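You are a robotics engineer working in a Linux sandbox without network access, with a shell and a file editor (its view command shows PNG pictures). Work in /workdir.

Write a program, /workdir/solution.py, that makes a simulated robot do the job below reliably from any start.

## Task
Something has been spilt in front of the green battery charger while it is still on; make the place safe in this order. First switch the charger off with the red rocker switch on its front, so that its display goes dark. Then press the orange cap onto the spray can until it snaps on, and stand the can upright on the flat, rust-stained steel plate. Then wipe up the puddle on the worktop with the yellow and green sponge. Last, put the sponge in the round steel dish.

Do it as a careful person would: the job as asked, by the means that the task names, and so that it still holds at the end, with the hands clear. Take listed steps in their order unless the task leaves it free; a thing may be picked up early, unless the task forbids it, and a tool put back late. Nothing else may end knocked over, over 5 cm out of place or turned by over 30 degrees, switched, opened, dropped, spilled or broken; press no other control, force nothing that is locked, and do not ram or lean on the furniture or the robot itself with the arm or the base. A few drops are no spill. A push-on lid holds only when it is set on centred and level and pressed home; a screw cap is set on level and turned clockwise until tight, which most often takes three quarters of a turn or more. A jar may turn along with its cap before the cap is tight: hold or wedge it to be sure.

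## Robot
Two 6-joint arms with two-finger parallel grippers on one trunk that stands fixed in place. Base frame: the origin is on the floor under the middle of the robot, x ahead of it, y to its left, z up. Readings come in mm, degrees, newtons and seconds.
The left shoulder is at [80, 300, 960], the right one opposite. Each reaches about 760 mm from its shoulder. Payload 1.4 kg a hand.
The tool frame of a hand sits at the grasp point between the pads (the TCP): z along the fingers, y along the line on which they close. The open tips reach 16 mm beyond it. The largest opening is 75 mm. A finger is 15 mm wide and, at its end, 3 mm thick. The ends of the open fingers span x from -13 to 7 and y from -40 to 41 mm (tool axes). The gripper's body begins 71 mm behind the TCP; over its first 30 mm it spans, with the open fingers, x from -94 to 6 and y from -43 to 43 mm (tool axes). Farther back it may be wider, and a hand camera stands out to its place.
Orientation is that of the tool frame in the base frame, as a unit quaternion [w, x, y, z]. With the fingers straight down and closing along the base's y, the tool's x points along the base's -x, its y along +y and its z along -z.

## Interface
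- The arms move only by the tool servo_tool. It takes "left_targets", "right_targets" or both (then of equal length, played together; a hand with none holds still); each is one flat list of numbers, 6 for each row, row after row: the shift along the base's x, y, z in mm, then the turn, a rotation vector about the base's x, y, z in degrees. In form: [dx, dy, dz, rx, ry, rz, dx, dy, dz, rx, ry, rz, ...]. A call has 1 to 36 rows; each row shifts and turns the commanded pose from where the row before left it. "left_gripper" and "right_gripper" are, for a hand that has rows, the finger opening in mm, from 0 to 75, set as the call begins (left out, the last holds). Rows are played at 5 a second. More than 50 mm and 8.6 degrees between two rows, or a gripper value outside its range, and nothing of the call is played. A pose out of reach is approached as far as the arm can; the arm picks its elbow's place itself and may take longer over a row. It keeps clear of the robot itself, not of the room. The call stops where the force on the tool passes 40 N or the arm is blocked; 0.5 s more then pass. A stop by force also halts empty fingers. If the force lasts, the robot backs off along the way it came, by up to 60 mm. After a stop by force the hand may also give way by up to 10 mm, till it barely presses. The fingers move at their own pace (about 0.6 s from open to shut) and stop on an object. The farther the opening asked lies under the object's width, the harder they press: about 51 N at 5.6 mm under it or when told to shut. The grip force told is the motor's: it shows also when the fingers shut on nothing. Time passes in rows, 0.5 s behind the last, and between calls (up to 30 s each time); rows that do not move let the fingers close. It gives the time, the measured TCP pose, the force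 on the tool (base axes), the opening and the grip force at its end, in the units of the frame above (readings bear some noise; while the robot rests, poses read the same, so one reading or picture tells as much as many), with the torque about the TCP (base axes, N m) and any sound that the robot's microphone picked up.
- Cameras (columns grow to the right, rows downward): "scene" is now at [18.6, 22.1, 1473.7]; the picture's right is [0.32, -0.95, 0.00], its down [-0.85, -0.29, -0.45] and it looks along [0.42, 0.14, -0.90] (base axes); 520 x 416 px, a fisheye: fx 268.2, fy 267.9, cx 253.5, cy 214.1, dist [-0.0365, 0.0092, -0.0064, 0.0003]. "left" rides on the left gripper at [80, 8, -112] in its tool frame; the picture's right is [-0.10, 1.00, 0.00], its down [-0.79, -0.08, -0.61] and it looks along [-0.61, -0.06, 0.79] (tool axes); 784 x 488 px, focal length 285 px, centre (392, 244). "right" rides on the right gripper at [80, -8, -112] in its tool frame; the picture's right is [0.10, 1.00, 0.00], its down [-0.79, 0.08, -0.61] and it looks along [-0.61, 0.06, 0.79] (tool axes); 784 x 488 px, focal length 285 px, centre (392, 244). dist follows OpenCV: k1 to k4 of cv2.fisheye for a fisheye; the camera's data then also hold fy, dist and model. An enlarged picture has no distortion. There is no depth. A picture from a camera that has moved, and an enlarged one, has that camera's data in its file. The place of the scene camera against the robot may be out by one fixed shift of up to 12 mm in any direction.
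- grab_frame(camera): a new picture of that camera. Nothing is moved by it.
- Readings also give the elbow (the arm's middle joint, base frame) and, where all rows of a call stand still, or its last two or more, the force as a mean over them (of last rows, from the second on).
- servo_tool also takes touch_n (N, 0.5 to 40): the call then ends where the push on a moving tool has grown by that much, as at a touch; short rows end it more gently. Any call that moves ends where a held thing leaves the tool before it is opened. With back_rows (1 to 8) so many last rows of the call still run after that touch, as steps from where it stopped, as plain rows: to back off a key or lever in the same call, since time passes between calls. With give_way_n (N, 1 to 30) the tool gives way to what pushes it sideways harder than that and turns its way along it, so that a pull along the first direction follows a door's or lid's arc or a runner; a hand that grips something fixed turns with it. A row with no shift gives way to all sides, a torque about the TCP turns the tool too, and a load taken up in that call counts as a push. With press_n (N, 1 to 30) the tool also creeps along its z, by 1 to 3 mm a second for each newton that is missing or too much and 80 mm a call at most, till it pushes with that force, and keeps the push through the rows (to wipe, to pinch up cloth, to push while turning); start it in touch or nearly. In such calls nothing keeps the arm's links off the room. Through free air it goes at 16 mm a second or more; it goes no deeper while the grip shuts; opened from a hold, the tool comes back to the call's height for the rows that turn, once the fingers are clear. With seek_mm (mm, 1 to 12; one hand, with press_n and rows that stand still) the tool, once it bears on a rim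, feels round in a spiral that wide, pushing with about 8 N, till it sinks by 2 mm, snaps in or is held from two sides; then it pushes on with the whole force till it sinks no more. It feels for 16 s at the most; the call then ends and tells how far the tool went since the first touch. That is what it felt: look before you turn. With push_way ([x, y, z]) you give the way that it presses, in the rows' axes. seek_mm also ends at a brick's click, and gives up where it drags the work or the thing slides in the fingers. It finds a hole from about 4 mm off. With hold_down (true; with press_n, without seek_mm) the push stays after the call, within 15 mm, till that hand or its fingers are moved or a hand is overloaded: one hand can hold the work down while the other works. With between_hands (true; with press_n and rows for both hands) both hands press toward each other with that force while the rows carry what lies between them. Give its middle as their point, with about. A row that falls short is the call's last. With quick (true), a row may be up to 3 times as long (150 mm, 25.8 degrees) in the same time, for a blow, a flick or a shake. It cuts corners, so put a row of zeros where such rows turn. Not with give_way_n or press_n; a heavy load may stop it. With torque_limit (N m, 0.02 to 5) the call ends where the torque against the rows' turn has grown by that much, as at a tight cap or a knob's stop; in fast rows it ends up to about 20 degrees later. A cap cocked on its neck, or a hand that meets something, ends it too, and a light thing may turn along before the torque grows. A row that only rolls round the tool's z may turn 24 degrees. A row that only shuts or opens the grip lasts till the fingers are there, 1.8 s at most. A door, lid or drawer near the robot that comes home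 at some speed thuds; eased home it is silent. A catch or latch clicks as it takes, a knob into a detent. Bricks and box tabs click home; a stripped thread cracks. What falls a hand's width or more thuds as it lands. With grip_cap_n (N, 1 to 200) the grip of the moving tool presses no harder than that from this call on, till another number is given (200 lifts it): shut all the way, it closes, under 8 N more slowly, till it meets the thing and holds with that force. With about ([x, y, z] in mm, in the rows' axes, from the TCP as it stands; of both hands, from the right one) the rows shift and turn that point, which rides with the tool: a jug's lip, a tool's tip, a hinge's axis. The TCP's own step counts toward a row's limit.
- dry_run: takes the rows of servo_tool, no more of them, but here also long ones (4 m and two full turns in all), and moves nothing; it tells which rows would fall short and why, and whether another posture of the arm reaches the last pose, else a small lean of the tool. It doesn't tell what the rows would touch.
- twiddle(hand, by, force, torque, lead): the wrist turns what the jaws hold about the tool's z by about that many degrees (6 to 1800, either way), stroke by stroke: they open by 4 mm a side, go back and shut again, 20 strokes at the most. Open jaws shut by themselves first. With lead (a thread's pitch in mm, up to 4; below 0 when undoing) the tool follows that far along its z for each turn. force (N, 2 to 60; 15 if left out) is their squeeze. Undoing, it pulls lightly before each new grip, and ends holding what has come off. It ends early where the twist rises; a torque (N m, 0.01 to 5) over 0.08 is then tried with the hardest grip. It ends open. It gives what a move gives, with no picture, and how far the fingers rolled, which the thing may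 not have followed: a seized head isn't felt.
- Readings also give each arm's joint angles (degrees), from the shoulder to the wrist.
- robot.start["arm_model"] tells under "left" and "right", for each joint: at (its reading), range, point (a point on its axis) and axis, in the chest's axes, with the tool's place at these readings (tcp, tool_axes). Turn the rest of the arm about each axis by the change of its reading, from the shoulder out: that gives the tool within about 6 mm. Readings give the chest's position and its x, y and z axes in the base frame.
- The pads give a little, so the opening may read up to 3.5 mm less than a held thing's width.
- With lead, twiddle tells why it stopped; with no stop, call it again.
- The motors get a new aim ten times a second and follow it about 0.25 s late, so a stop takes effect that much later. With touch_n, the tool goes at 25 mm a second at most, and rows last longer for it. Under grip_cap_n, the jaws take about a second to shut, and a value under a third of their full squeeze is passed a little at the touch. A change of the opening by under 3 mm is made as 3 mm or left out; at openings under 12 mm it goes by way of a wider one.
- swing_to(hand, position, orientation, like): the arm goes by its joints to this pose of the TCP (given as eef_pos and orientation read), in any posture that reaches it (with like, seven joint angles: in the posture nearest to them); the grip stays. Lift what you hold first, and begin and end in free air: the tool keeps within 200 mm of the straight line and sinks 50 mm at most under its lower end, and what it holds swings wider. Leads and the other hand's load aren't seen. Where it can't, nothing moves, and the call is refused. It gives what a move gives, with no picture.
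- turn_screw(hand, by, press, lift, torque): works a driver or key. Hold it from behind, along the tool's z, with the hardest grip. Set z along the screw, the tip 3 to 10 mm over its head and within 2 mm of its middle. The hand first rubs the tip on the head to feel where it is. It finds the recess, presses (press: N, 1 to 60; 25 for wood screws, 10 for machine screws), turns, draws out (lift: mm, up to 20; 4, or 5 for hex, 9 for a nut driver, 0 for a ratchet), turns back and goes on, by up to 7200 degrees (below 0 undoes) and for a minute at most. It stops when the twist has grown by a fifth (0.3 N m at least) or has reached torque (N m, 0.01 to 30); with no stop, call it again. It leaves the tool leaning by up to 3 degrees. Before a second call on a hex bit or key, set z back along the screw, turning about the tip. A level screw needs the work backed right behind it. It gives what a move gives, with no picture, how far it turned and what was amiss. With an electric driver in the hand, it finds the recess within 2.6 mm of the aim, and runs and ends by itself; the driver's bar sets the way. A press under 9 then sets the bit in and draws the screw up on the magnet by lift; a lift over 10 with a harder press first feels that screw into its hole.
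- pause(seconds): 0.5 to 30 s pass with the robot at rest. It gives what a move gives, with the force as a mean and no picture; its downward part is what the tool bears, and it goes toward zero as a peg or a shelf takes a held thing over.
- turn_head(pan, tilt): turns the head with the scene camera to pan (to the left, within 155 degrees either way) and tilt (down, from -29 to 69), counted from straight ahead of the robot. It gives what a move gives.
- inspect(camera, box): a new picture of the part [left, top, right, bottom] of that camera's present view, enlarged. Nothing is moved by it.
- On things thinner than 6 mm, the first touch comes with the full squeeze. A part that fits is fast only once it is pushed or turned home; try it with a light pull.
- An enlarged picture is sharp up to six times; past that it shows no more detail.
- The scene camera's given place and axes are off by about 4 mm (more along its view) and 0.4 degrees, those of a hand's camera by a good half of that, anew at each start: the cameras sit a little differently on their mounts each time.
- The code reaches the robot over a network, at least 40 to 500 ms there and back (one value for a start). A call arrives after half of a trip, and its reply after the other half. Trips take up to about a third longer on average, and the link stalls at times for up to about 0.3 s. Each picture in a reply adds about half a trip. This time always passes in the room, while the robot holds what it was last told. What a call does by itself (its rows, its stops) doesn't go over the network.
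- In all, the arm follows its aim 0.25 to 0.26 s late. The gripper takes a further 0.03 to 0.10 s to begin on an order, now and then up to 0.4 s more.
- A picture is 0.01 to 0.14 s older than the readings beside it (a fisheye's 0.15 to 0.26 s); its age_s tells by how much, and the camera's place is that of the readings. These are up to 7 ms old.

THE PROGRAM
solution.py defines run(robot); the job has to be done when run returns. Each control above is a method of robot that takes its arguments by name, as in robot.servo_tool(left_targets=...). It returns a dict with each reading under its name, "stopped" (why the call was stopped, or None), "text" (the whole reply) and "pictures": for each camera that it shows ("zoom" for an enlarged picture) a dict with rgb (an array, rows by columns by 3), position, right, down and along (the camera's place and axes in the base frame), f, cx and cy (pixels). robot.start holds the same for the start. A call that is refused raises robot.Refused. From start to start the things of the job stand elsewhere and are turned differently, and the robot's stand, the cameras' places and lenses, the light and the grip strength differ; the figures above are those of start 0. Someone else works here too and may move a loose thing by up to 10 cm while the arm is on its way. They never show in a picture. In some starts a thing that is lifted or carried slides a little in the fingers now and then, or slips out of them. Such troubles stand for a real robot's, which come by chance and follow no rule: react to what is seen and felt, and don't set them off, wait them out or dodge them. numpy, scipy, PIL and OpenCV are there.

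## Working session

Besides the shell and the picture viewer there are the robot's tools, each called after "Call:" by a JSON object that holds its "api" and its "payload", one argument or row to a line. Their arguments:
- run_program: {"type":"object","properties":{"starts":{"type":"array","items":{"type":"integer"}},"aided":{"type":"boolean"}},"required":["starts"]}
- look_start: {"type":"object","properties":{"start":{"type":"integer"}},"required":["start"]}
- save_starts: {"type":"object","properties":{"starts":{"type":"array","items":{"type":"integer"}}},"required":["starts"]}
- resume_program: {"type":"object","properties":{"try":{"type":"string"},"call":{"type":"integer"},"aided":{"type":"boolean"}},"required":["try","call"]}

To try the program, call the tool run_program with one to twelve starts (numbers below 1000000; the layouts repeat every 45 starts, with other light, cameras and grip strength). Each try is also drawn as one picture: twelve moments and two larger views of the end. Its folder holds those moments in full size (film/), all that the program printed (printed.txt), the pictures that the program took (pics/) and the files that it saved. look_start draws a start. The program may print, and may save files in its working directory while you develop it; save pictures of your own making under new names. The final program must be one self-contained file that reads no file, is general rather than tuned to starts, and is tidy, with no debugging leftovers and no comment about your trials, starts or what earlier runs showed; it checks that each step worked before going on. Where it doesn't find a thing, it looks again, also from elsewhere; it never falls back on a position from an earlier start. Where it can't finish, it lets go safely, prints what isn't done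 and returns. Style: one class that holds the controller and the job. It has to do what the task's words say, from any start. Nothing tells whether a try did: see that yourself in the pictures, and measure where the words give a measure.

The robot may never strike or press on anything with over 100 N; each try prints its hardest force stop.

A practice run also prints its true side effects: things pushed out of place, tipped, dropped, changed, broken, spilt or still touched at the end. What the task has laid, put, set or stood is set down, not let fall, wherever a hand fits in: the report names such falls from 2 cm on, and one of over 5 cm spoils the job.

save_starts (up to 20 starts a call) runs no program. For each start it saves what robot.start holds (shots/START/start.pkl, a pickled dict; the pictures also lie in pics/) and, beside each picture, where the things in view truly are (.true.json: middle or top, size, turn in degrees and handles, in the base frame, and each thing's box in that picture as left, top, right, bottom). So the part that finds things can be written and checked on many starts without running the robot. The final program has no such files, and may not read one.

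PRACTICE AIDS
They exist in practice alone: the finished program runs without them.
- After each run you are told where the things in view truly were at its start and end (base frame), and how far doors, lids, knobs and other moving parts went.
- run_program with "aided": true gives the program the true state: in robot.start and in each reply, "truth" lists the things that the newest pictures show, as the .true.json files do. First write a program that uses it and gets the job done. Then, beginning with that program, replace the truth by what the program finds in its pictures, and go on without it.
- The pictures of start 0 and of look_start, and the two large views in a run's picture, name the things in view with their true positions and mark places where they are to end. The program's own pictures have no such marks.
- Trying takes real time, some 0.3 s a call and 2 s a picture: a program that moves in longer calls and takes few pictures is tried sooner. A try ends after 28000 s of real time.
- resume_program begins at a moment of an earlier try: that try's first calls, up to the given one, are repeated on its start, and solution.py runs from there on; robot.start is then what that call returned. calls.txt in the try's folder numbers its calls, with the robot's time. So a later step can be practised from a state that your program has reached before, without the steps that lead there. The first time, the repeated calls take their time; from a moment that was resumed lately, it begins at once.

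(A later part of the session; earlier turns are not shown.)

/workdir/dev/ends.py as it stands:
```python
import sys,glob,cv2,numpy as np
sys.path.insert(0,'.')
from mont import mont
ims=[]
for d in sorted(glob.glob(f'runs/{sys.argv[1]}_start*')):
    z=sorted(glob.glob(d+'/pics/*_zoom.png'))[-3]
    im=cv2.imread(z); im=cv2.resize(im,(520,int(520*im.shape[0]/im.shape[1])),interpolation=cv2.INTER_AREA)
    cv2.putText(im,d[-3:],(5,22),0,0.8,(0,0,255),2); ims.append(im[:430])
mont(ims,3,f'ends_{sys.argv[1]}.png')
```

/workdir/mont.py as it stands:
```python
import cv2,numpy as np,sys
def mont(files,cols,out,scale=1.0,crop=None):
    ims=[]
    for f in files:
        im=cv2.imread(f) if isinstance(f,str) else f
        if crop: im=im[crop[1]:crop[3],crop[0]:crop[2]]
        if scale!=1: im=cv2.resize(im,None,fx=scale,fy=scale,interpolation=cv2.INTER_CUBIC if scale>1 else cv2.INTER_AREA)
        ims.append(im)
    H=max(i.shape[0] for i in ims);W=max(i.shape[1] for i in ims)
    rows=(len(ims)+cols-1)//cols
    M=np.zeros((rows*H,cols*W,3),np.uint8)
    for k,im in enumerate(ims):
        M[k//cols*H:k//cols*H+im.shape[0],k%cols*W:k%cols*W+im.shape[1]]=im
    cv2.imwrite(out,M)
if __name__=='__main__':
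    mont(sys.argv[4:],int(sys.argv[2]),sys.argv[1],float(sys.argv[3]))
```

View /workdir/ends_054.png

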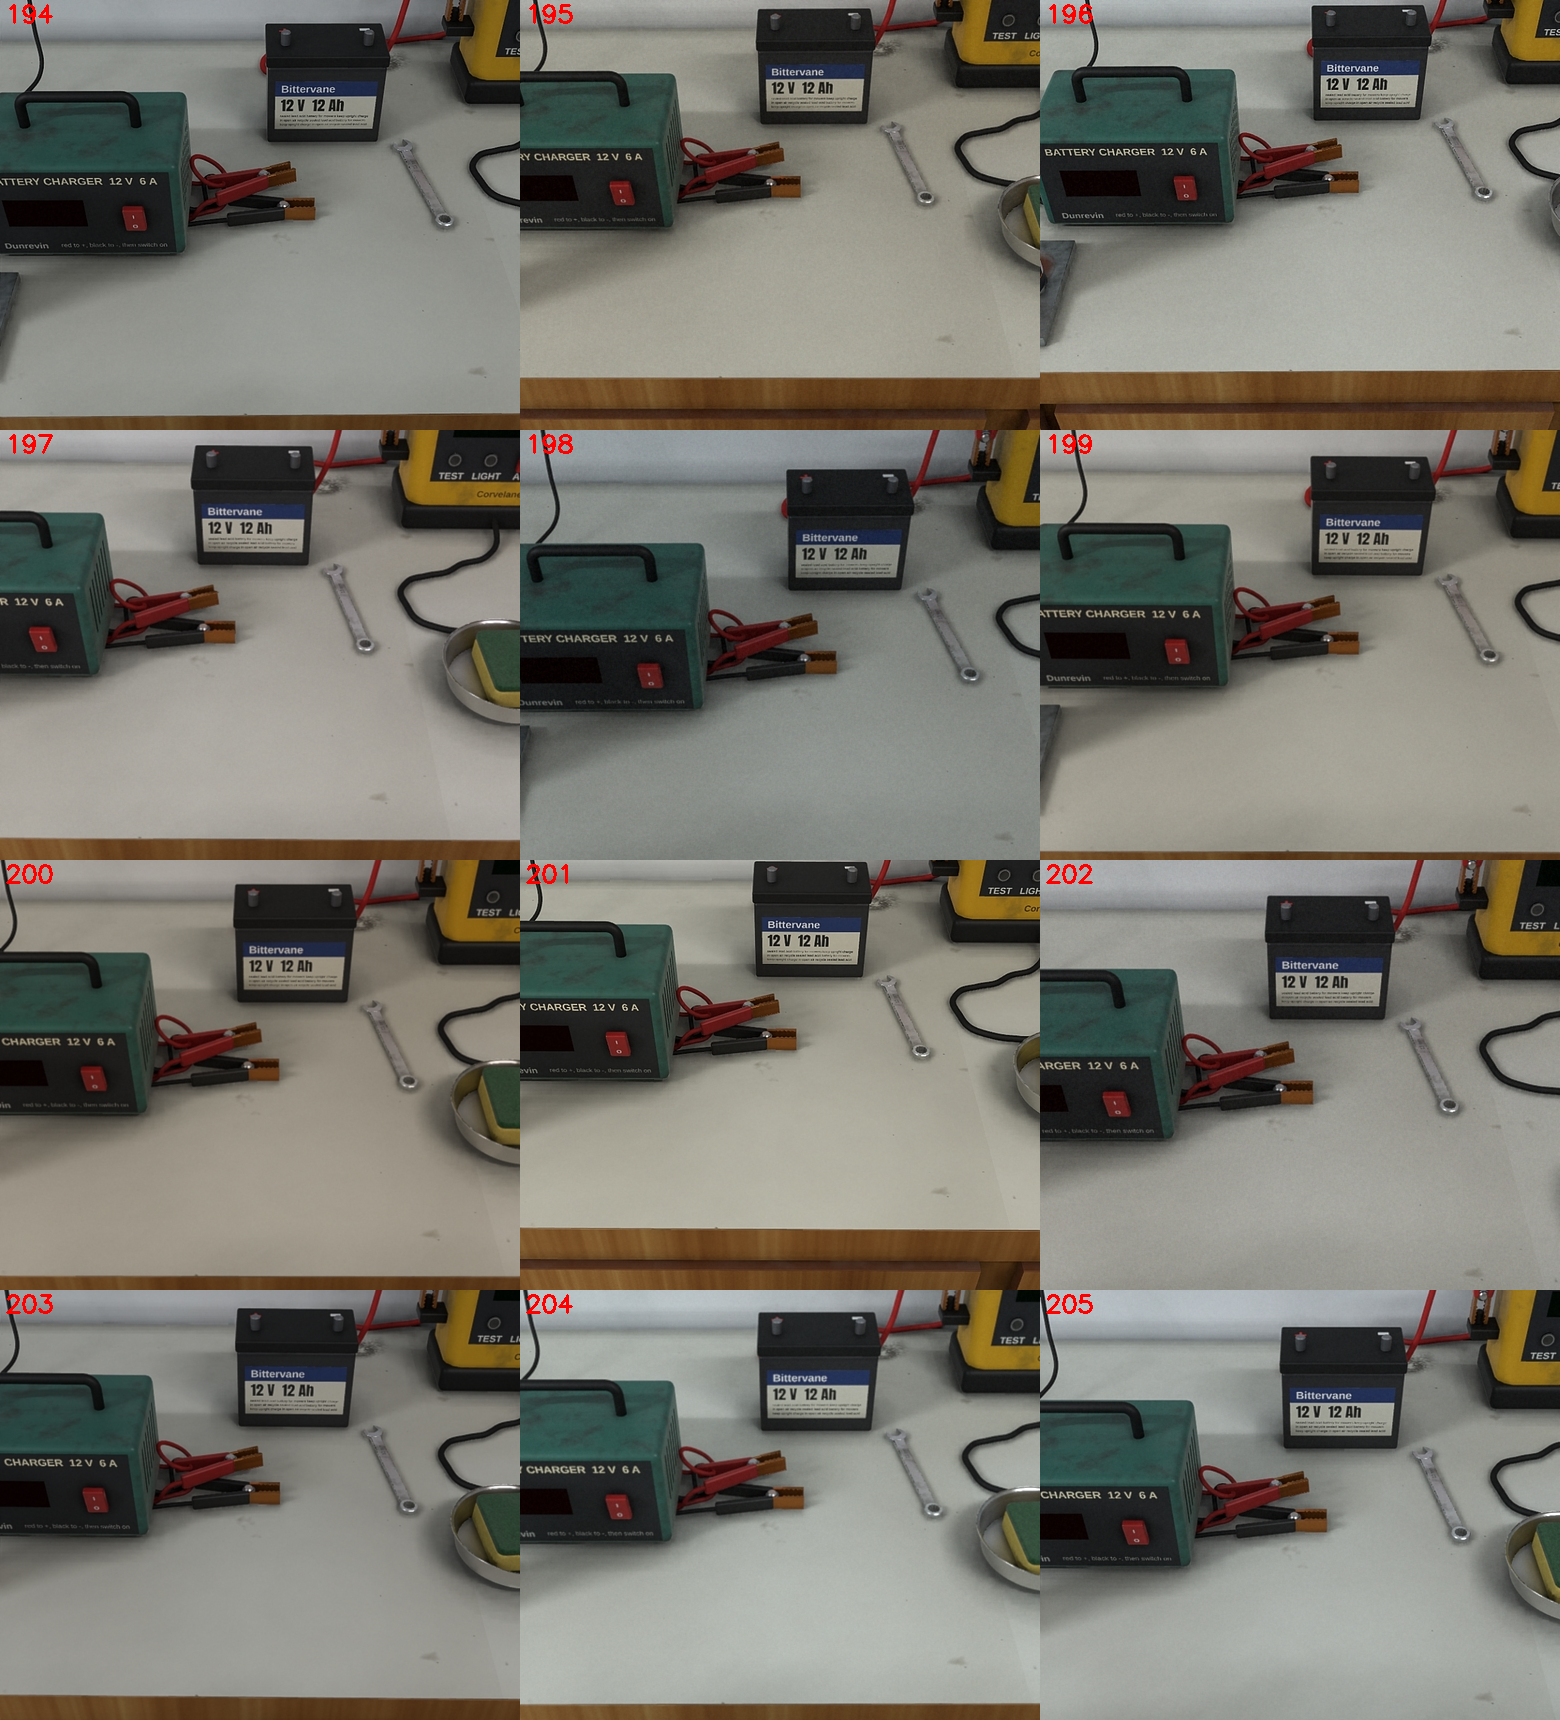

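Call:
{"api": "run_program", "payload": {
  "starts": [206,207,208,209,210,211,212,213,214,215,216,217]
}}

```text
start 206: the program ran to its end; ended at 242 s after 186 calls; force stops 0; side effects: none; picture: runs/055_start206/film.png
truly, at the start (base frame, mm): charger switch middle [619.0, 180.0, 979.0], turned to 12.0 degrees (shut -12.0, open 12.0); brake cleaner can middle [540.0, 258.0, 991.0], turned 161.0 degrees; steel plate middle [488.0, 379.0, 916.0], turned -1.0 degrees; sponge middle [533.0, -220.0, 926.0]; steel parts dish middle [606.0, -357.0, 931.0], turned -88.0 degrees; lid middle [500.0, 140.0, 933.0], turned -90.0 degrees; eighth drawer middle [610.0, -505.0, 757.0], slid to 0.0 (shut 0.0, open 420.0); battery charger middle [700.0, 240.0, 997.0], turned -90.0 degrees; seventh drawer middle [610.0, 49.0, 757.0], slid to 0.0 (shut 0.0, open 420.0); socket case lid middle [571.0, 634.0, 920.0], turned to -0.0 degrees (shut 180.0, open 0.0); red charger lead middle [717.0, 187.0, 921.0]; black charger lead middle [730.0, 236.0, 915.0]; sixth drawer middle [610.0, 580.0, 757.0], slid to 0.0 (shut 0.0, open 420.0)
truly, at the end (base frame, mm): charger switch middle [619.0, 180.0, 977.0], turned to -12.0 degrees (shut -12.0, open 12.0); brake cleaner can middle [482.0, 385.0, 1003.0], turned 177.0 degrees; steel plate middle [488.0, 379.0, 916.0], turned -1.0 degrees; sponge middle [607.0, -354.0, 940.0]; steel parts dish middle [606.0, -357.0, 931.0], turned -88.0 degrees; lid middle [482.0, 385.0, 1075.0], turned -59.0 degrees; socket case lid middle [571.0, 634.0, 920.0], turned to -0.0 degrees (shut 180.0, open 0.0)
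truly, parts that move: charger switch turns from -12 (shut) to 12 (open) degrees: 12 at the start, -12 to 12 on the way, -12 at the end; eighth drawer slides from 0 (shut) to 420 (open) mm: 0 at the start, 0 to 0 on the way, 0 at the end; seventh drawer slides from 0 (shut) to 420 (open) mm: 0 at the start, 0 to 0 on the way, 0 at the end; socket case lid turns from 180 (shut) to 0 (open) degrees: -0 at the start, -0 to -0 on the way, -0 at the end; sixth drawer slides from 0 (shut) to 420 (open) mm: 0 at the start, 0 to 0 on the way, 0 at the end; nail slides from 0 (shut) to 32 (open) mm: 0 at the start, 0 to 0 on the way, 0 at the end; test button slides from 0 (shut) to 2 (open) mm: -0 at the start, -0 to -0 on the way, -0 at the end; boost switch turns from -12 (shut) to 12 (open) degrees: -12 at the start, -12 to -12 on the way, -12 at the end
The job is done.

start 207: the program ran to its end; ended at 410 s after 269 calls; force stops 2, the hardest at 40 N; side effects: none; picture: runs/055_start207/film.png
truly, at the start (base frame, mm): charger switch middle [719.0, 180.0, 979.0], turned to 12.0 degrees (shut -12.0, open 12.0); brake cleaner can middle [652.0, 247.0, 991.0], turned -121.0 degrees; steel plate middle [620.0, 365.0, 916.0], turned 0.0 degrees; sponge middle [695.0, -236.0, 926.0]; steel parts dish middle [675.0, -390.0, 931.0], turned -100.0 degrees; lid middle [600.0, 140.0, 933.0], turned -90.0 degrees; eighth drawer middle [710.0, -505.0, 757.0], slid to 0.0 (shut 0.0, open 420.0); battery charger middle [800.0, 240.0, 997.0], turned -90.0 degrees; seventh drawer middle [710.0, 49.0, 757.0], slid to 0.0 (shut 0.0, open 420.0); socket case lid middle [671.0, 634.0, 920.0], turned to -0.0 degrees (shut 180.0, open 0.0); red charger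 lead middle [817.0, 187.0, 921.0]; black charger lead middle [830.0, 236.0, 915.0]; sixth drawer middle [710.0, 580.0, 757.0], slid to 0.0 (shut 0.0, open 420.0)
truly, at the end (base frame, mm): charger switch middle [719.0, 180.0, 977.0], turned to -12.0 degrees (shut -12.0, open 12.0); brake cleaner can middle [626.0, 363.0, 1003.0], turned -110.0 degrees; steel plate middle [620.0, 365.0, 916.0], turned 0.0 degrees; sponge middle [680.0, -391.0, 940.0]; steel parts dish middle [675.0, -390.0, 931.0], turned -100.0 degrees; lid middle [626.0, 363.0, 1075.0], turned -77.0 degrees
truly, parts that move: charger switch turns from -12 (shut) to 12 (open) degrees: 12 at the start, -12 to 12 on the way, -12 at the end; eighth drawer slides from 0 (shut) to 420 (open) mm: 0 at the start, 0 to 0 on the way, 0 at the end; seventh drawer slides from 0 (shut) to 420 (open) mm: 0 at the start, 0 to 0 on the way, 0 at the end; socket case lid turns from 180 (shut) to 0 (open) degrees: -0 at the start, -0 to -0 on the way, -0 at the end; sixth drawer slides from 0 (shut) to 420 (open) mm: 0 at the start, 0 to 0 on the way, 0 at the end; nail slides from 0 (shut) to 32 (open) mm: 0 at the start, 0 to 0 on the way, 0 at the end; test button slides from 0 (shut) to 2 (open) mm: -0 at the start, -0 to -0 on the way, -0 at the end; light button slides from 0 (shut) to 2 (open) mm: -0 at the start, -0 to -0 on the way, -0 at the end
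Trouble: the cap has slipped out of the fingers.
Trouble: the right arm was stopped (stopped in row 34 (right hand): the force on the tool passed its limit at 40 N (the readings are from after the stop); the commanded pose is now the measured one).
Trouble: the right arm was stopped (stopped in row 35 (right hand): the force on the tool passed its limit at 40 N (the readings are from after the stop); the commanded pose is now the measured one).
The job is done.

start 208: the program ran to its end; ended at 312 s after 198 calls; force stops 0; side effects: none; picture: runs/055_start208/film.png
truly, at the start (base frame, mm): charger switch middle [669.0, 230.0, 979.0], turned to 12.0 degrees (shut -12.0, open 12.0); brake cleaner can middle [602.0, 285.0, 991.0], turned -82.0 degrees; steel plate middle [526.0, 415.0, 916.0], turned -9.0 degrees; sponge middle [636.0, -168.0, 926.0]; steel parts dish middle [613.0, -311.0, 931.0], turned -86.0 degrees; lid middle [550.0, 190.0, 933.0], turned -90.0 degrees; eighth drawer middle [660.0, -455.0, 757.0], slid to 0.0 (shut 0.0, open 420.0); seventh drawer middle [660.0, 99.0, 757.0], slid to 0.0 (shut 0.0, open 420.0); battery charger middle [750.0, 290.0, 997.0], turned -90.0 degrees; red charger lead middle [767.0, 237.0, 921.0]; black charger lead middle [780.0, 286.0, 915.0]; air chuck middle [775.0, -442.0, 919.0], turned -180.0 degrees; black charger clamp middle [755.0, 83.0, 919.0], turned 180.0 degrees; red charger clamp middle [785.0, 102.0, 937.0], turned -167.0 degrees; sixth drawer middle [660.0, 630.0, 757.0], slid to 0.0 (shut 0.0, open 420.0); socket case lid middle [621.0, 684.0, 920.0], turned to -0.0 degrees (shut 180.0, open 0.0)
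truly, at the end (base frame, mm): charger switch middle [669.0, 230.0, 977.0], turned to -12.0 degrees (shut -12.0, open 12.0); brake cleaner can middle [513.0, 413.0, 1003.0], turned -73.0 degrees; steel plate middle [526.0, 415.0, 916.0], turned -9.0 degrees; sponge middle [618.0, -310.0, 940.0]; steel parts dish middle [613.0, -311.0, 931.0], turned -86.0 degrees; lid middle [513.0, 413.0, 1075.0], turned -74.0 degrees
truly, parts that move: charger switch turns from -12 (shut) to 12 (open) degrees: 12 at the start, -12 to 12 on the way, -12 at the end; eighth drawer slides from 0 (shut) to 420 (open) mm: 0 at the start, 0 to 0 on the way, 0 at the end; seventh drawer slides from 0 (shut) to 420 (open) mm: 0 at the start, 0 to 0 on the way, 0 at the end; sixth drawer slides from 0 (shut) to 420 (open) mm: 0 at the start, 0 to 0 on the way, 0 at the end; socket case lid turns from 180 (shut) to 0 (open) degrees: -0 at the start, -0 to -0 on the way, -0 at the end; nail slides from 0 (shut) to 32 (open) mm: 0 at the start, 0 to 0 on the way, 0 at the end; test button slides from 0 (shut) to 2 (open) mm: -0 at the start, -0 to -0 on the way, -0 at the end; light button slides from 0 (shut) to 2 (open) mm: -0 at the start, -0 to -0 on the way, -0 at the end
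The job is done.

start 209: the program ran to its end; ended at 312 s after 196 calls; force stops 0; side effects: none; picture: runs/055_start209/film.png
truly, at the start (base frame, mm): charger switch middle [669.0, 180.0, 979.0], turned to 12.0 degrees (shut -12.0, open 12.0); brake cleaner can middle [592.0, 223.0, 991.0], turned -178.0 degrees; steel plate middle [570.0, 365.0, 916.0], turned 0.0 degrees; sponge middle [505.0, -302.0, 926.0]; steel parts dish middle [660.0, -280.0, 931.0], turned -90.0 degrees; lid middle [550.0, 140.0, 933.0], turned -90.0 degrees; battery charger middle [750.0, 240.0, 997.0], turned -90.0 degrees; seventh drawer middle [660.0, 49.0, 757.0], slid to 0.0 (shut 0.0, open 420.0); red charger lead middle [767.0, 187.0, 921.0]; black charger lead middle [780.0, 236.0, 915.0]; socket case lid middle [621.0, 634.0, 920.0], turned to -0.0 degrees (shut 180.0, open 0.0); sixth drawer middle [660.0, 580.0, 757.0], slid to 0.0 (shut 0.0, open 420.0); eighth drawer middle [660.0, -505.0, 757.0], slid to 0.0 (shut 0.0, open 420.0); black charger clamp middle [755.0, 33.0, 919.0], turned 180.0 degrees
truly, at the end (base frame, mm): charger switch middle [669.0, 180.0, 977.0], turned to -11.9 degrees (shut -12.0, open 12.0); brake cleaner can middle [569.0, 357.0, 1003.0], turned -162.0 degrees; steel plate middle [570.0, 365.0, 916.0], turned 0.0 degrees; sponge middle [661.0, -282.0, 940.0]; steel parts dish middle [660.0, -280.0, 931.0], turned -90.0 degrees; lid middle [569.0, 357.0, 1075.0], turned -101.0 degrees; socket case lid middle [621.0, 634.0, 920.0], turned to -0.0 degrees (shut 180.0, open 0.0)
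truly, parts that move: charger switch turns from -12 (shut) to 12 (open) degrees: 12 at the start, -12 to 12 on the way, -11.9 at the end; seventh drawer slides from 0 (shut) to 420 (open) mm: 0 at the start, 0 to 0 on the way, 0 at the end; socket case lid turns from 180 (shut) to 0 (open) degrees: -0 at the start, -0 to -0 on the way, -0 at the end; sixth drawer slides from 0 (shut) to 420 (open) mm: 0 at the start, 0 to 0 on the way, 0 at the end; eighth drawer slides from 0 (shut) to 420 (open) mm: 0 at the start, 0 to 0 on the way, 0 at the end; nail slides from 0 (shut) to 32 (open) mm: 0 at the start, 0 to 0 on the way, 0 at the end; air switch turns from -12 (shut) to 12 (open) degrees: -12 at the start, -12 to -12 on the way, -12 at the end; boost switch turns from -12 (shut) to 12 (open) degrees: -12 at the start, -12 to -12 on the way, -12 at the end
The job is done.

start 210: the program ran to its end; ended at 251 s after 184 calls; force stops 0; side effects: none; picture: runs/055_start210/film.png
truly, at the start (base frame, mm): charger switch middle [669.0, 180.0, 979.0], turned to 12.0 degrees (shut -12.0, open 12.0); brake cleaner can middle [588.0, 236.0, 991.0], turned 153.0 degrees; steel plate middle [550.0, 369.0, 916.0], turned -5.0 degrees; sponge middle [519.0, -221.0, 926.0]; steel parts dish middle [660.0, -280.0, 931.0], turned -90.0 degrees; lid middle [550.0, 140.0, 933.0], turned -90.0 degrees; battery charger middle [750.0, 240.0, 997.0], turned -90.0 degrees; seventh drawer middle [660.0, 49.0, 757.0], slid to 0.0 (shut 0.0, open 420.0); red charger lead middle [767.0, 187.0, 921.0]; black charger lead middle [780.0, 236.0, 915.0]; socket case lid middle [621.0, 634.0, 920.0], turned to -0.0 degrees (shut 180.0, open 0.0); sixth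 drawer middle [660.0, 580.0, 757.0], slid to 0.0 (shut 0.0, open 420.0); eighth drawer middle [660.0, -505.0, 757.0], slid to 0.0 (shut 0.0, open 420.0); black charger clamp middle [755.0, 33.0, 919.0], turned 180.0 degrees
truly, at the end (base frame, mm): charger switch middle [669.0, 180.0, 977.0], turned to -12.0 degrees (shut -12.0, open 12.0); brake cleaner can middle [555.0, 368.0, 1003.0], turned 167.0 degrees; steel plate middle [550.0, 369.0, 916.0], turned -5.0 degrees; sponge middle [668.0, -278.0, 940.0]; steel parts dish middle [660.0, -280.0, 931.0], turned -90.0 degrees; lid middle [555.0, 368.0, 1075.0], turned -72.0 degrees; socket case lid middle [621.0, 634.0, 920.0], turned to -0.0 degrees (shut 180.0, open 0.0)
truly, parts that move: charger switch turns from -12 (shut) to 12 (open) degrees: 12 at the start, -12 to 12 on the way, -12 at the end; seventh drawer slides from 0 (shut) to 420 (open) mm: 0 at the start, 0 to 0 on the way, 0 at the end; socket case lid turns from 180 (shut) to 0 (open) degrees: -0 at the start, -0 to -0 on the way, -0 at the end; sixth drawer slides from 0 (shut) to 420 (open) mm: 0 at the start, 0 to 0 on the way, 0 at the end; eighth drawer slides from 0 (shut) to 420 (open) mm: 0 at the start, 0 to 0 on the way, 0 at the end; nail slides from 0 (shut) to 32 (open) mm: 0 at the start, 0 to 0 on the way, 0 at the end; boost switch turns from -12 (shut) to 12 (open) degrees: -12 at the start, -12 to -12 on the way, -12 at the end; test button slides from 0 (shut) to 2 (open) mm: -0 at the start, -0 to -0 on the way, -0 at the end
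The job is done.

start 211: the program ran to its end; ended at 286 s after 193 calls; force stops 0; side effects: none; picture: runs/055_start211/film.png
truly, at the start (base frame, mm): charger switch middle [669.0, 180.0, 979.0], turned to 12.0 degrees (shut -12.0, open 12.0); brake cleaner can middle [507.0, 239.0, 991.0], turned 121.0 degrees; steel plate middle [570.0, 365.0, 916.0], turned 0.0 degrees; sponge middle [530.0, -220.0, 926.0]; steel parts dish middle [615.0, -363.0, 931.0], turned -160.0 degrees; lid middle [550.0, 140.0, 933.0], turned -90.0 degrees; eighth drawer middle [660.0, -505.0, 757.0], slid to 0.0 (shut 0.0, open 420.0); seventh drawer middle [660.0, 49.0, 757.0], slid to 0.0 (shut 0.0, open 420.0)
truly, at the end (base frame, mm): charger switch middle [669.0, 180.0, 977.0], turned to -12.0 degrees (shut -12.0, open 12.0); brake cleaner can middle [574.0, 365.0, 1003.0], turned 141.0 degrees; steel plate middle [570.0, 365.0, 916.0], turned 0.0 degrees; sponge middle [619.0, -361.0, 940.0]; steel parts dish middle [615.0, -363.0, 931.0], turned -160.0 degrees; lid middle [574.0, 365.0, 1075.0], turned -106.0 degrees; socket case lid middle [621.0, 634.0, 920.0], turned to -0.0 degrees (shut 180.0, open 0.0)
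truly, parts that move: charger switch turns from -12 (shut) to 12 (open) degrees: 12 at the start, -12 to 12 on the way, -12 at the end; eighth drawer slides from 0 (shut) to 420 (open) mm: 0 at the start, 0 to 0 on the way, 0 at the end; seventh drawer slides from 0 (shut) to 420 (open) mm: 0 at the start, 0 to 0 on the way, 0 at the end; socket case lid turns from 180 (shut) to 0 (open) degrees: -0 at the start, -0 to -0 on the way, -0 at the end; nail slides from 0 (shut) to 32 (open) mm: 0 at the start, 0 to 0 on the way, 0 at the end; sixth drawer slides from 0 (shut) to 420 (open) mm: 0 at the start, 0 to 0 on the way, 0 at the end; boost switch turns from -12 (shut) to 12 (open) degrees: -12 at the start, -12 to -12 on the way, -12 at the end; air switch turns from -12 (shut) to 12 (open) degrees: -12 at the start, -12 to -12 on the way, -12 at the end
The job is done.

start 212: the program ran to its end; ended at 369 s after 205 calls; force stops 0; side effects: none; picture: runs/055_start212/film.png
truly, at the start (base frame, mm): charger switch middle [669.0, 180.0, 979.0], turned to 12.0 degrees (shut -12.0, open 12.0); brake cleaner can middle [510.0, 221.0, 991.0], turned 178.0 degrees; steel plate middle [560.0, 339.0, 916.0], turned 1.0 degrees; sponge middle [611.0, -200.0, 926.0]; steel parts dish middle [625.0, -403.0, 931.0], turned -52.0 degrees; lid middle [550.0, 140.0, 933.0], turned -90.0 degrees; eighth drawer middle [660.0, -505.0, 757.0], slid to 0.0 (shut 0.0, open 420.0); air chuck middle [775.0, -492.0, 919.0], turned -180.0 degrees; 13 mm wrench middle [816.0, -160.0, 914.0], turned 10.0 degrees; air hose middle [841.0, -325.0, 916.0]
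truly, at the end (base frame, mm): charger switch middle [669.0, 180.0, 977.0], turned to -12.0 degrees (shut -12.0, open 12.0); brake cleaner can middle [564.0, 342.0, 1003.0], turned -169.0 degrees; steel plate middle [560.0, 339.0, 916.0], turned 1.0 degrees; sponge middle [628.0, -404.0, 940.0]; steel parts dish middle [625.0, -403.0, 931.0], turned -52.0 degrees; lid middle [564.0, 342.0, 1075.0], turned -140.0 degrees; socket case lid middle [621.0, 634.0, 920.0], turned to -0.0 degrees (shut 180.0, open 0.0)
truly, parts that move: charger switch turns from -12 (shut) to 12 (open) degrees: 12 at the start, -12 to 12 on the way, -12 at the end; eighth drawer slides from 0 (shut) to 420 (open) mm: 0 at the start, 0 to 0 on the way, 0 at the end; socket case lid turns from 180 (shut) to 0 (open) degrees: -0 at the start, -0 to -0 on the way, -0 at the end; seventh drawer slides from 0 (shut) to 420 (open) mm: 0 at the start, 0 to 0 on the way, 0 at the end; nail slides from 0 (shut) to 32 (open) mm: 0 at the start, 0 to 0 on the way, 0 at the end; sixth drawer slides from 0 (shut) to 420 (open) mm: 0 at the start, 0 to 0 on the way, 0 at the end; test button slides from 0 (shut) to 2 (open) mm: -0 at the start, -0 to -0 on the way, -0 at the end; light button slides from 0 (shut) to 2 (open) mm: -0 at the start, -0 to -0 on the way, -0 at the end
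Trouble: something is in the left hand's way.
The job is done.

start 213: the program ran to its end; ended at 315 s after 219 calls; force stops 0; side effects: none; picture: runs/055_start213/film.png
truly, at the start (base frame, mm): charger switch middle [619.0, 180.0, 979.0], turned to 12.0 degrees (shut -12.0, open 12.0); brake cleaner can middle [562.0, 241.0, 991.0], turned 15.0 degrees; steel plate middle [520.0, 365.0, 916.0], turned 0.0 degrees; sponge middle [485.0, -329.0, 926.0]; steel parts dish middle [610.0, -280.0, 931.0], turned -90.0 degrees; lid middle [500.0, 140.0, 933.0], turned -90.0 degrees; eighth drawer middle [610.0, -505.0, 757.0], slid to 0.0 (shut 0.0, open 420.0); battery charger middle [700.0, 240.0, 997.0], turned -90.0 degrees; seventh drawer middle [610.0, 49.0, 757.0], slid to 0.0 (shut 0.0, open 420.0); socket case lid middle [571.0, 634.0, 920.0], turned to -0.0 degrees (shut 180.0, open 0.0); red charger lead middle [717.0, 187.0, 921.0]; black charger lead middle [730.0, 236.0, 915.0]; sixth drawer middle [610.0, 580.0, 757.0], slid to 0.0 (shut 0.0, open 420.0)
truly, at the end (base frame, mm): charger switch middle [619.0, 180.0, 977.0], turned to -12.0 degrees (shut -12.0, open 12.0); brake cleaner can middle [522.0, 375.0, 1003.0], turned 30.0 degrees; steel plate middle [520.0, 365.0, 916.0], turned 0.0 degrees; sponge middle [613.0, -278.0, 940.0]; steel parts dish middle [610.0, -280.0, 931.0], turned -90.0 degrees; lid middle [522.0, 375.0, 1075.0], turned -62.0 degrees; socket case lid middle [571.0, 634.0, 920.0], turned to -0.0 degrees (shut 180.0, open 0.0)
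truly, parts that move: charger switch turns from -12 (shut) to 12 (open) degrees: 12 at the start, -12 to 12 on the way, -12 at the end; eighth drawer slides from 0 (shut) to 420 (open) mm: 0 at the start, 0 to 0 on the way, 0 at the end; seventh drawer slides from 0 (shut) to 420 (open) mm: 0 at the start, 0 to 0 on the way, 0 at the end; socket case lid turns from 180 (shut) to 0 (open) degrees: -0 at the start, -0 to -0 on the way, -0 at the end; sixth drawer slides from 0 (shut) to 420 (open) mm: 0 at the start, 0 to 0 on the way, 0 at the end; nail slides from 0 (shut) to 32 (open) mm: 0 at the start, 0 to 0 on the way, 0 at the end; air switch turns from -12 (shut) to 12 (open) degrees: -12 at the start, -12 to -12 on the way, -12 at the end; boost switch turns from -12 (shut) to 12 (open) degrees: -12 at the start, -12 to -12 on the way, -12 at the end
The job is done.

start 214: the program ran to its end; ended at 280 s after 193 calls; force stops 0; side effects: none; picture: runs/055_start214/film.png
truly, at the start (base frame, mm): charger switch middle [669.0, 180.0, 979.0], turned to 12.0 degrees (shut -12.0, open 12.0); brake cleaner can middle [576.0, 246.0, 991.0], turned -78.0 degrees; steel plate middle [570.0, 365.0, 916.0], turned 0.0 degrees; sponge middle [502.0, -238.0, 926.0]; steel parts dish middle [650.0, -357.0, 931.0], turned -86.0 degrees; lid middle [550.0, 140.0, 933.0], turned -90.0 degrees; battery charger middle [750.0, 240.0, 997.0], turned -90.0 degrees; seventh drawer middle [660.0, 49.0, 757.0], slid to 0.0 (shut 0.0, open 420.0); red charger lead middle [767.0, 187.0, 921.0]; black charger lead middle [780.0, 236.0, 915.0]; socket case lid middle [621.0, 634.0, 920.0], turned to -0.0 degrees (shut 180.0, open 0.0); sixth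 drawer middle [660.0, 580.0, 757.0], slid to 0.0 (shut 0.0, open 420.0); eighth drawer middle [660.0, -505.0, 757.0], slid to 0.0 (shut 0.0, open 420.0); black charger clamp middle [755.0, 33.0, 919.0], turned 180.0 degrees
truly, at the end (base frame, mm): charger switch middle [669.0, 180.0, 977.0], turned to -12.0 degrees (shut -12.0, open 12.0); brake cleaner can middle [578.0, 368.0, 1003.0], turned -65.0 degrees; steel plate middle [570.0, 365.0, 916.0], turned 0.0 degrees; sponge middle [650.0, -356.0, 940.0]; steel parts dish middle [650.0, -357.0, 931.0], turned -86.0 degrees; lid middle [578.0, 368.0, 1075.0], turned -78.0 degrees; socket case lid middle [621.0, 634.0, 920.0], turned to -0.0 degrees (shut 180.0, open 0.0)
truly, parts that move: charger switch turns from -12 (shut) to 12 (open) degrees: 12 at the start, -12 to 12 on the way, -12 at the end; seventh drawer slides from 0 (shut) to 420 (open) mm: 0 at the start, 0 to 0 on the way, 0 at the end; socket case lid turns from 180 (shut) to 0 (open) degrees: -0 at the start, -0 to -0 on the way, -0 at the end; sixth drawer slides from 0 (shut) to 420 (open) mm: 0 at the start, 0 to 0 on the way, 0 at the end; eighth drawer slides from 0 (shut) to 420 (open) mm: 0 at the start, 0 to 0 on the way, 0 at the end; nail slides from 0 (shut) to 32 (open) mm: 0 at the start, 0 to 0 on the way, 0 at the end; boost switch turns from -12 (shut) to 12 (open) degrees: -12 at the start, -12 to -12 on the way, -12 at the end; air switch turns from -12 (shut) to 12 (open) degrees: -12 at the start, -12 to -12 on the way, -12 at the end
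The job is done.

start 215: the program ran to its end; ended at 306 s after 213 calls; force stops 0; side effects: none; picture: runs/055_start215/film.png
truly, at the start (base frame, mm): charger switch middle [719.0, 230.0, 979.0], turned to 12.0 degrees (shut -12.0, open 12.0); brake cleaner can middle [667.0, 284.0, 991.0], turned -125.0 degrees; steel plate middle [620.0, 415.0, 916.0], turned 0.0 degrees; sponge middle [544.0, -125.0, 926.0]; steel parts dish middle [590.0, -281.0, 931.0], turned 162.0 degrees; lid middle [600.0, 190.0, 933.0], turned -90.0 degrees; eighth drawer middle [710.0, -455.0, 757.0], slid to 0.0 (shut 0.0, open 420.0); seventh drawer middle [710.0, 99.0, 757.0], slid to 0.0 (shut 0.0, open 420.0); battery charger middle [800.0, 290.0, 997.0], turned -90.0 degrees; red charger lead middle [817.0, 237.0, 921.0]; black charger lead middle [830.0, 286.0, 915.0]
truly, at the end (base frame, mm): charger switch middle [719.0, 230.0, 977.0], turned to -12.0 degrees (shut -12.0, open 12.0); brake cleaner can middle [623.0, 413.0, 1003.0], turned -113.0 degrees; steel plate middle [620.0, 415.0, 916.0], turned 0.0 degrees; sponge middle [595.0, -283.0, 940.0]; steel parts dish middle [590.0, -281.0, 931.0], turned 162.0 degrees; lid middle [623.0, 413.0, 1075.0], turned -71.0 degrees
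truly, parts that move: charger switch turns from -12 (shut) to 12 (open) degrees: 12 at the start, -12 to 12 on the way, -12 at the end; eighth drawer slides from 0 (shut) to 420 (open) mm: 0 at the start, 0 to 0 on the way, 0 at the end; seventh drawer slides from 0 (shut) to 420 (open) mm: 0 at the start, 0 to 0 on the way, 0 at the end; socket case lid turns from 180 (shut) to 0 (open) degrees: -0 at the start, -0 to -0 on the way, -0 at the end; nail slides from 0 (shut) to 32 (open) mm: 0 at the start, 0 to 0 on the way, 0 at the end; sixth drawer slides from 0 (shut) to 420 (open) mm: 0 at the start, 0 to 0 on the way, 0 at the end
The job is done.

start 216: the program ran to its end; ended at 250 s after 188 calls; force stops 0; side effects: none; picture: runs/055_start216/film.png
truly, at the start (base frame, mm): charger switch middle [619.0, 180.0, 979.0], turned to 12.0 degrees (shut -12.0, open 12.0); brake cleaner can middle [541.0, 259.0, 991.0], turned 98.0 degrees; steel plate middle [520.0, 365.0, 916.0], turned 0.0 degrees; sponge middle [462.0, -217.0, 926.0]; steel parts dish middle [610.0, -280.0, 931.0], turned -90.0 degrees; lid middle [500.0, 140.0, 933.0], turned -90.0 degrees; eighth drawer middle [610.0, -505.0, 757.0], slid to 0.0 (shut 0.0, open 420.0); battery charger middle [700.0, 240.0, 997.0], turned -90.0 degrees; seventh drawer middle [610.0, 49.0, 757.0], slid to 0.0 (shut 0.0, open 420.0); red charger lead middle [717.0, 187.0, 921.0]; socket case lid middle [571.0, 634.0, 920.0], turned to -0.0 degrees (shut 180.0, open 0.0); black charger lead middle [730.0, 236.0, 915.0]; sixth drawer middle [610.0, 580.0, 757.0], slid to 0.0 (shut 0.0, open 420.0)
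truly, at the end (base frame, mm): charger switch middle [619.0, 180.0, 977.0], turned to -11.9 degrees (shut -12.0, open 12.0); brake cleaner can middle [518.0, 364.0, 1003.0], turned 111.0 degrees; steel plate middle [520.0, 365.0, 916.0], turned 0.0 degrees; sponge middle [612.0, -277.0, 940.0]; steel parts dish middle [610.0, -280.0, 931.0], turned -90.0 degrees; lid middle [518.0, 364.0, 1075.0], turned -63.0 degrees; socket case lid middle [571.0, 634.0, 920.0], turned to -0.0 degrees (shut 180.0, open 0.0)
truly, parts that move: charger switch turns from -12 (shut) to 12 (open) degrees: 12 at the start, -11.9 to 12 on the way, -11.9 at the end; eighth drawer slides from 0 (shut) to 420 (open) mm: 0 at the start, 0 to 0 on the way, 0 at the end; seventh drawer slides from 0 (shut) to 420 (open) mm: 0 at the start, 0 to 0 on the way, 0 at the end; socket case lid turns from 180 (shut) to 0 (open) degrees: -0 at the start, -0 to -0 on the way, -0 at the end; sixth drawer slides from 0 (shut) to 420 (open) mm: 0 at the start, 0 to 0 on the way, 0 at the end; nail slides from 0 (shut) to 32 (open) mm: 0 at the start, 0 to 0 on the way, 0 at the end; air switch turns from -12 (shut) to 12 (open) degrees: -12 at the start, -12 to -12 on the way, -12 at the end; boost switch turns from -12 (shut) to 12 (open) degrees: -12 at the start, -12 to -12 on the way, -12 at the end
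The job is done.

start 217: the program ran to its end; ended at 262 s after 190 calls; force stops 0; side effects: none; picture: runs/055_start217/film.png
truly, at the start (base frame, mm): charger switch middle [669.0, 180.0, 979.0], turned to 12.0 degrees (shut -12.0, open 12.0); brake cleaner can middle [586.0, 254.0, 991.0], turned -92.0 degrees; steel plate middle [553.0, 362.0, 916.0], turned 5.0 degrees; sponge middle [570.0, -177.0, 926.0]; steel parts dish middle [648.0, -359.0, 931.0], turned -161.0 degrees; lid middle [550.0, 140.0, 933.0], turned -90.0 degrees; eighth drawer middle [660.0, -505.0, 757.0], slid to 0.0 (shut 0.0, open 420.0); battery charger middle [750.0, 240.0, 997.0], turned -90.0 degrees; seventh drawer middle [660.0, 49.0, 757.0], slid to 0.0 (shut 0.0, open 420.0); red charger lead middle [767.0, 187.0, 921.0]; black charger lead middle [780.0, 236.0, 915.0]; socket case lid middle [621.0, 634.0, 920.0], turned to -0.0 degrees (shut 180.0, open 0.0); sixth drawer middle [660.0, 580.0, 757.0], slid to 0.0 (shut 0.0, open 420.0); air chuck middle [775.0, -492.0, 919.0], turned -180.0 degrees; 13 mm wrench middle [816.0, -160.0, 914.0], turned 10.0 degrees; black charger clamp middle [755.0, 33.0, 919.0], turned 180.0 degrees
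truly, at the end (base frame, mm): charger switch middle [669.0, 180.0, 977.0], turned to -12.0 degrees (shut -12.0, open 12.0); brake cleaner can middle [545.0, 356.0, 1003.0], turned -97.0 degrees; steel plate middle [553.0, 362.0, 916.0], turned 5.0 degrees; sponge middle [651.0, -360.0, 940.0]; steel parts dish middle [648.0, -359.0, 931.0], turned -161.0 degrees; lid middle [545.0, 356.0, 1075.0], turned -79.0 degrees; socket case lid middle [621.0, 634.0, 920.0], turned to -0.0 degrees (shut 180.0, open 0.0)
truly, parts that move: charger switch turns from -12 (shut) to 12 (open) degrees: 12 at the start, -12 to 12 on the way, -12 at the end; eighth drawer slides from 0 (shut) to 420 (open) mm: 0 at the start, 0 to 0 on the way, 0 at the end; seventh drawer slides from 0 (shut) to 420 (open) mm: 0 at the start, 0 to 0 on the way, 0 at the end; socket case lid turns from 180 (shut) to 0 (open) degrees: -0 at the start, -0 to -0 on the way, -0 at the end; sixth drawer slides from 0 (shut) to 420 (open) mm: 0 at the start, 0 to 0 on the way, 0 at the end; nail slides from 0 (shut) to 32 (open) mm: 0 at the start, 0 to 0 on the way, 0 at the end; test button slides from 0 (shut) to 2 (open) mm: -0 at the start, -0 to -0 on the way, -0 at the end; boost switch turns from -12 (shut) to 12 (open) degrees: -12 at the start, -12 to -12 on the way, -12 at the end
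The job is done.
```

```bash
cd /workdir; python3 dev/ends.py 055; grep -n -i "stop" runs/055_start207/calls.txt | cut -c1-400; echo; cut -c1-230 runs/055_start207/calls.txt | sed -n 185,269p
```

```text
185 236.9 s inspect
186 237.2 s inspect
187 238.9 s servo_tool
188 238.9 s inspect
189 239.2 s inspect
190 240.9 s servo_tool
191 242.4 s servo_tool
192 243.8 s servo_tool
193 245.0 s servo_tool
194 246.2 s servo_tool
195 247.8 s servo_tool
196 248.8 s servo_tool
197 252.0 s servo_tool
198 253.3 s servo_tool
199 254.4 s turn_head
200 254.5 s grab_frame
201 254.6 s inspect
202 255.1 s inspect
203 255.7 s inspect
204 262.4 s servo_tool
205 263.4 s servo_tool
206 263.4 s inspect
207 265.1 s servo_tool
208 273.0 s servo_tool
209 280.3 s servo_tool
210 281.9 s servo_tool
211 284.1 s servo_tool
212 285.0 s servo_tool
213 290.0 s servo_tool
214 295.1 s servo_tool
215 296.2 s turn_head
216 296.2 s grab_frame
217 296.4 s inspect
218 297.0 s inspect
219 297.6 s inspect
220 304.6 s servo_tool
221 304.7 s inspect
222 306.4 s servo_tool
223 314.2 s servo_tool
224 321.6 s servo_tool
225 323.2 s servo_tool
226 325.5 s servo_tool
227 329.3 s servo_tool
228 331.3 s servo_tool
229 336.4 s servo_tool
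230 337.4 s turn_head
231 337.5 s grab_frame
232 337.6 s inspect
233 338.2 s inspect
234 338.9 s inspect
235 345.7 s servo_tool
236 345.8 s inspect
237 347.5 s servo_tool
238 355.3 s servo_tool
239 363.1 s servo_tool
240 370.3 s servo_tool
241 372.7 s servo_tool
242 377.7 s servo_tool
243 378.7 s turn_head
244 378.8 s grab_frame
245 378.9 s inspect
246 379.5 s inspect
247 380.1 s inspect
248 380.6 s inspect
249 382.2 s servo_tool
250 383.3 s turn_head
251 383.4 s grab_frame
252 383.5 s inspect
253 384.0 s inspect
254 384.6 s inspect
255 387.7 s servo_tool
256 388.9 s servo_tool
257 389.0 s inspect
258 391.0 s servo_tool
259 392.4 s servo_tool
260 398.2 s servo_tool
261 400.4 s servo_tool
262 401.8 s servo_tool
263 403.6 s servo_tool
264 407.4 s servo_tool
265 408.5 s turn_head
266 408.6 s grab_frame
267 408.7 s inspect
268 409.2 s inspect
269 409.9 s inspect
```

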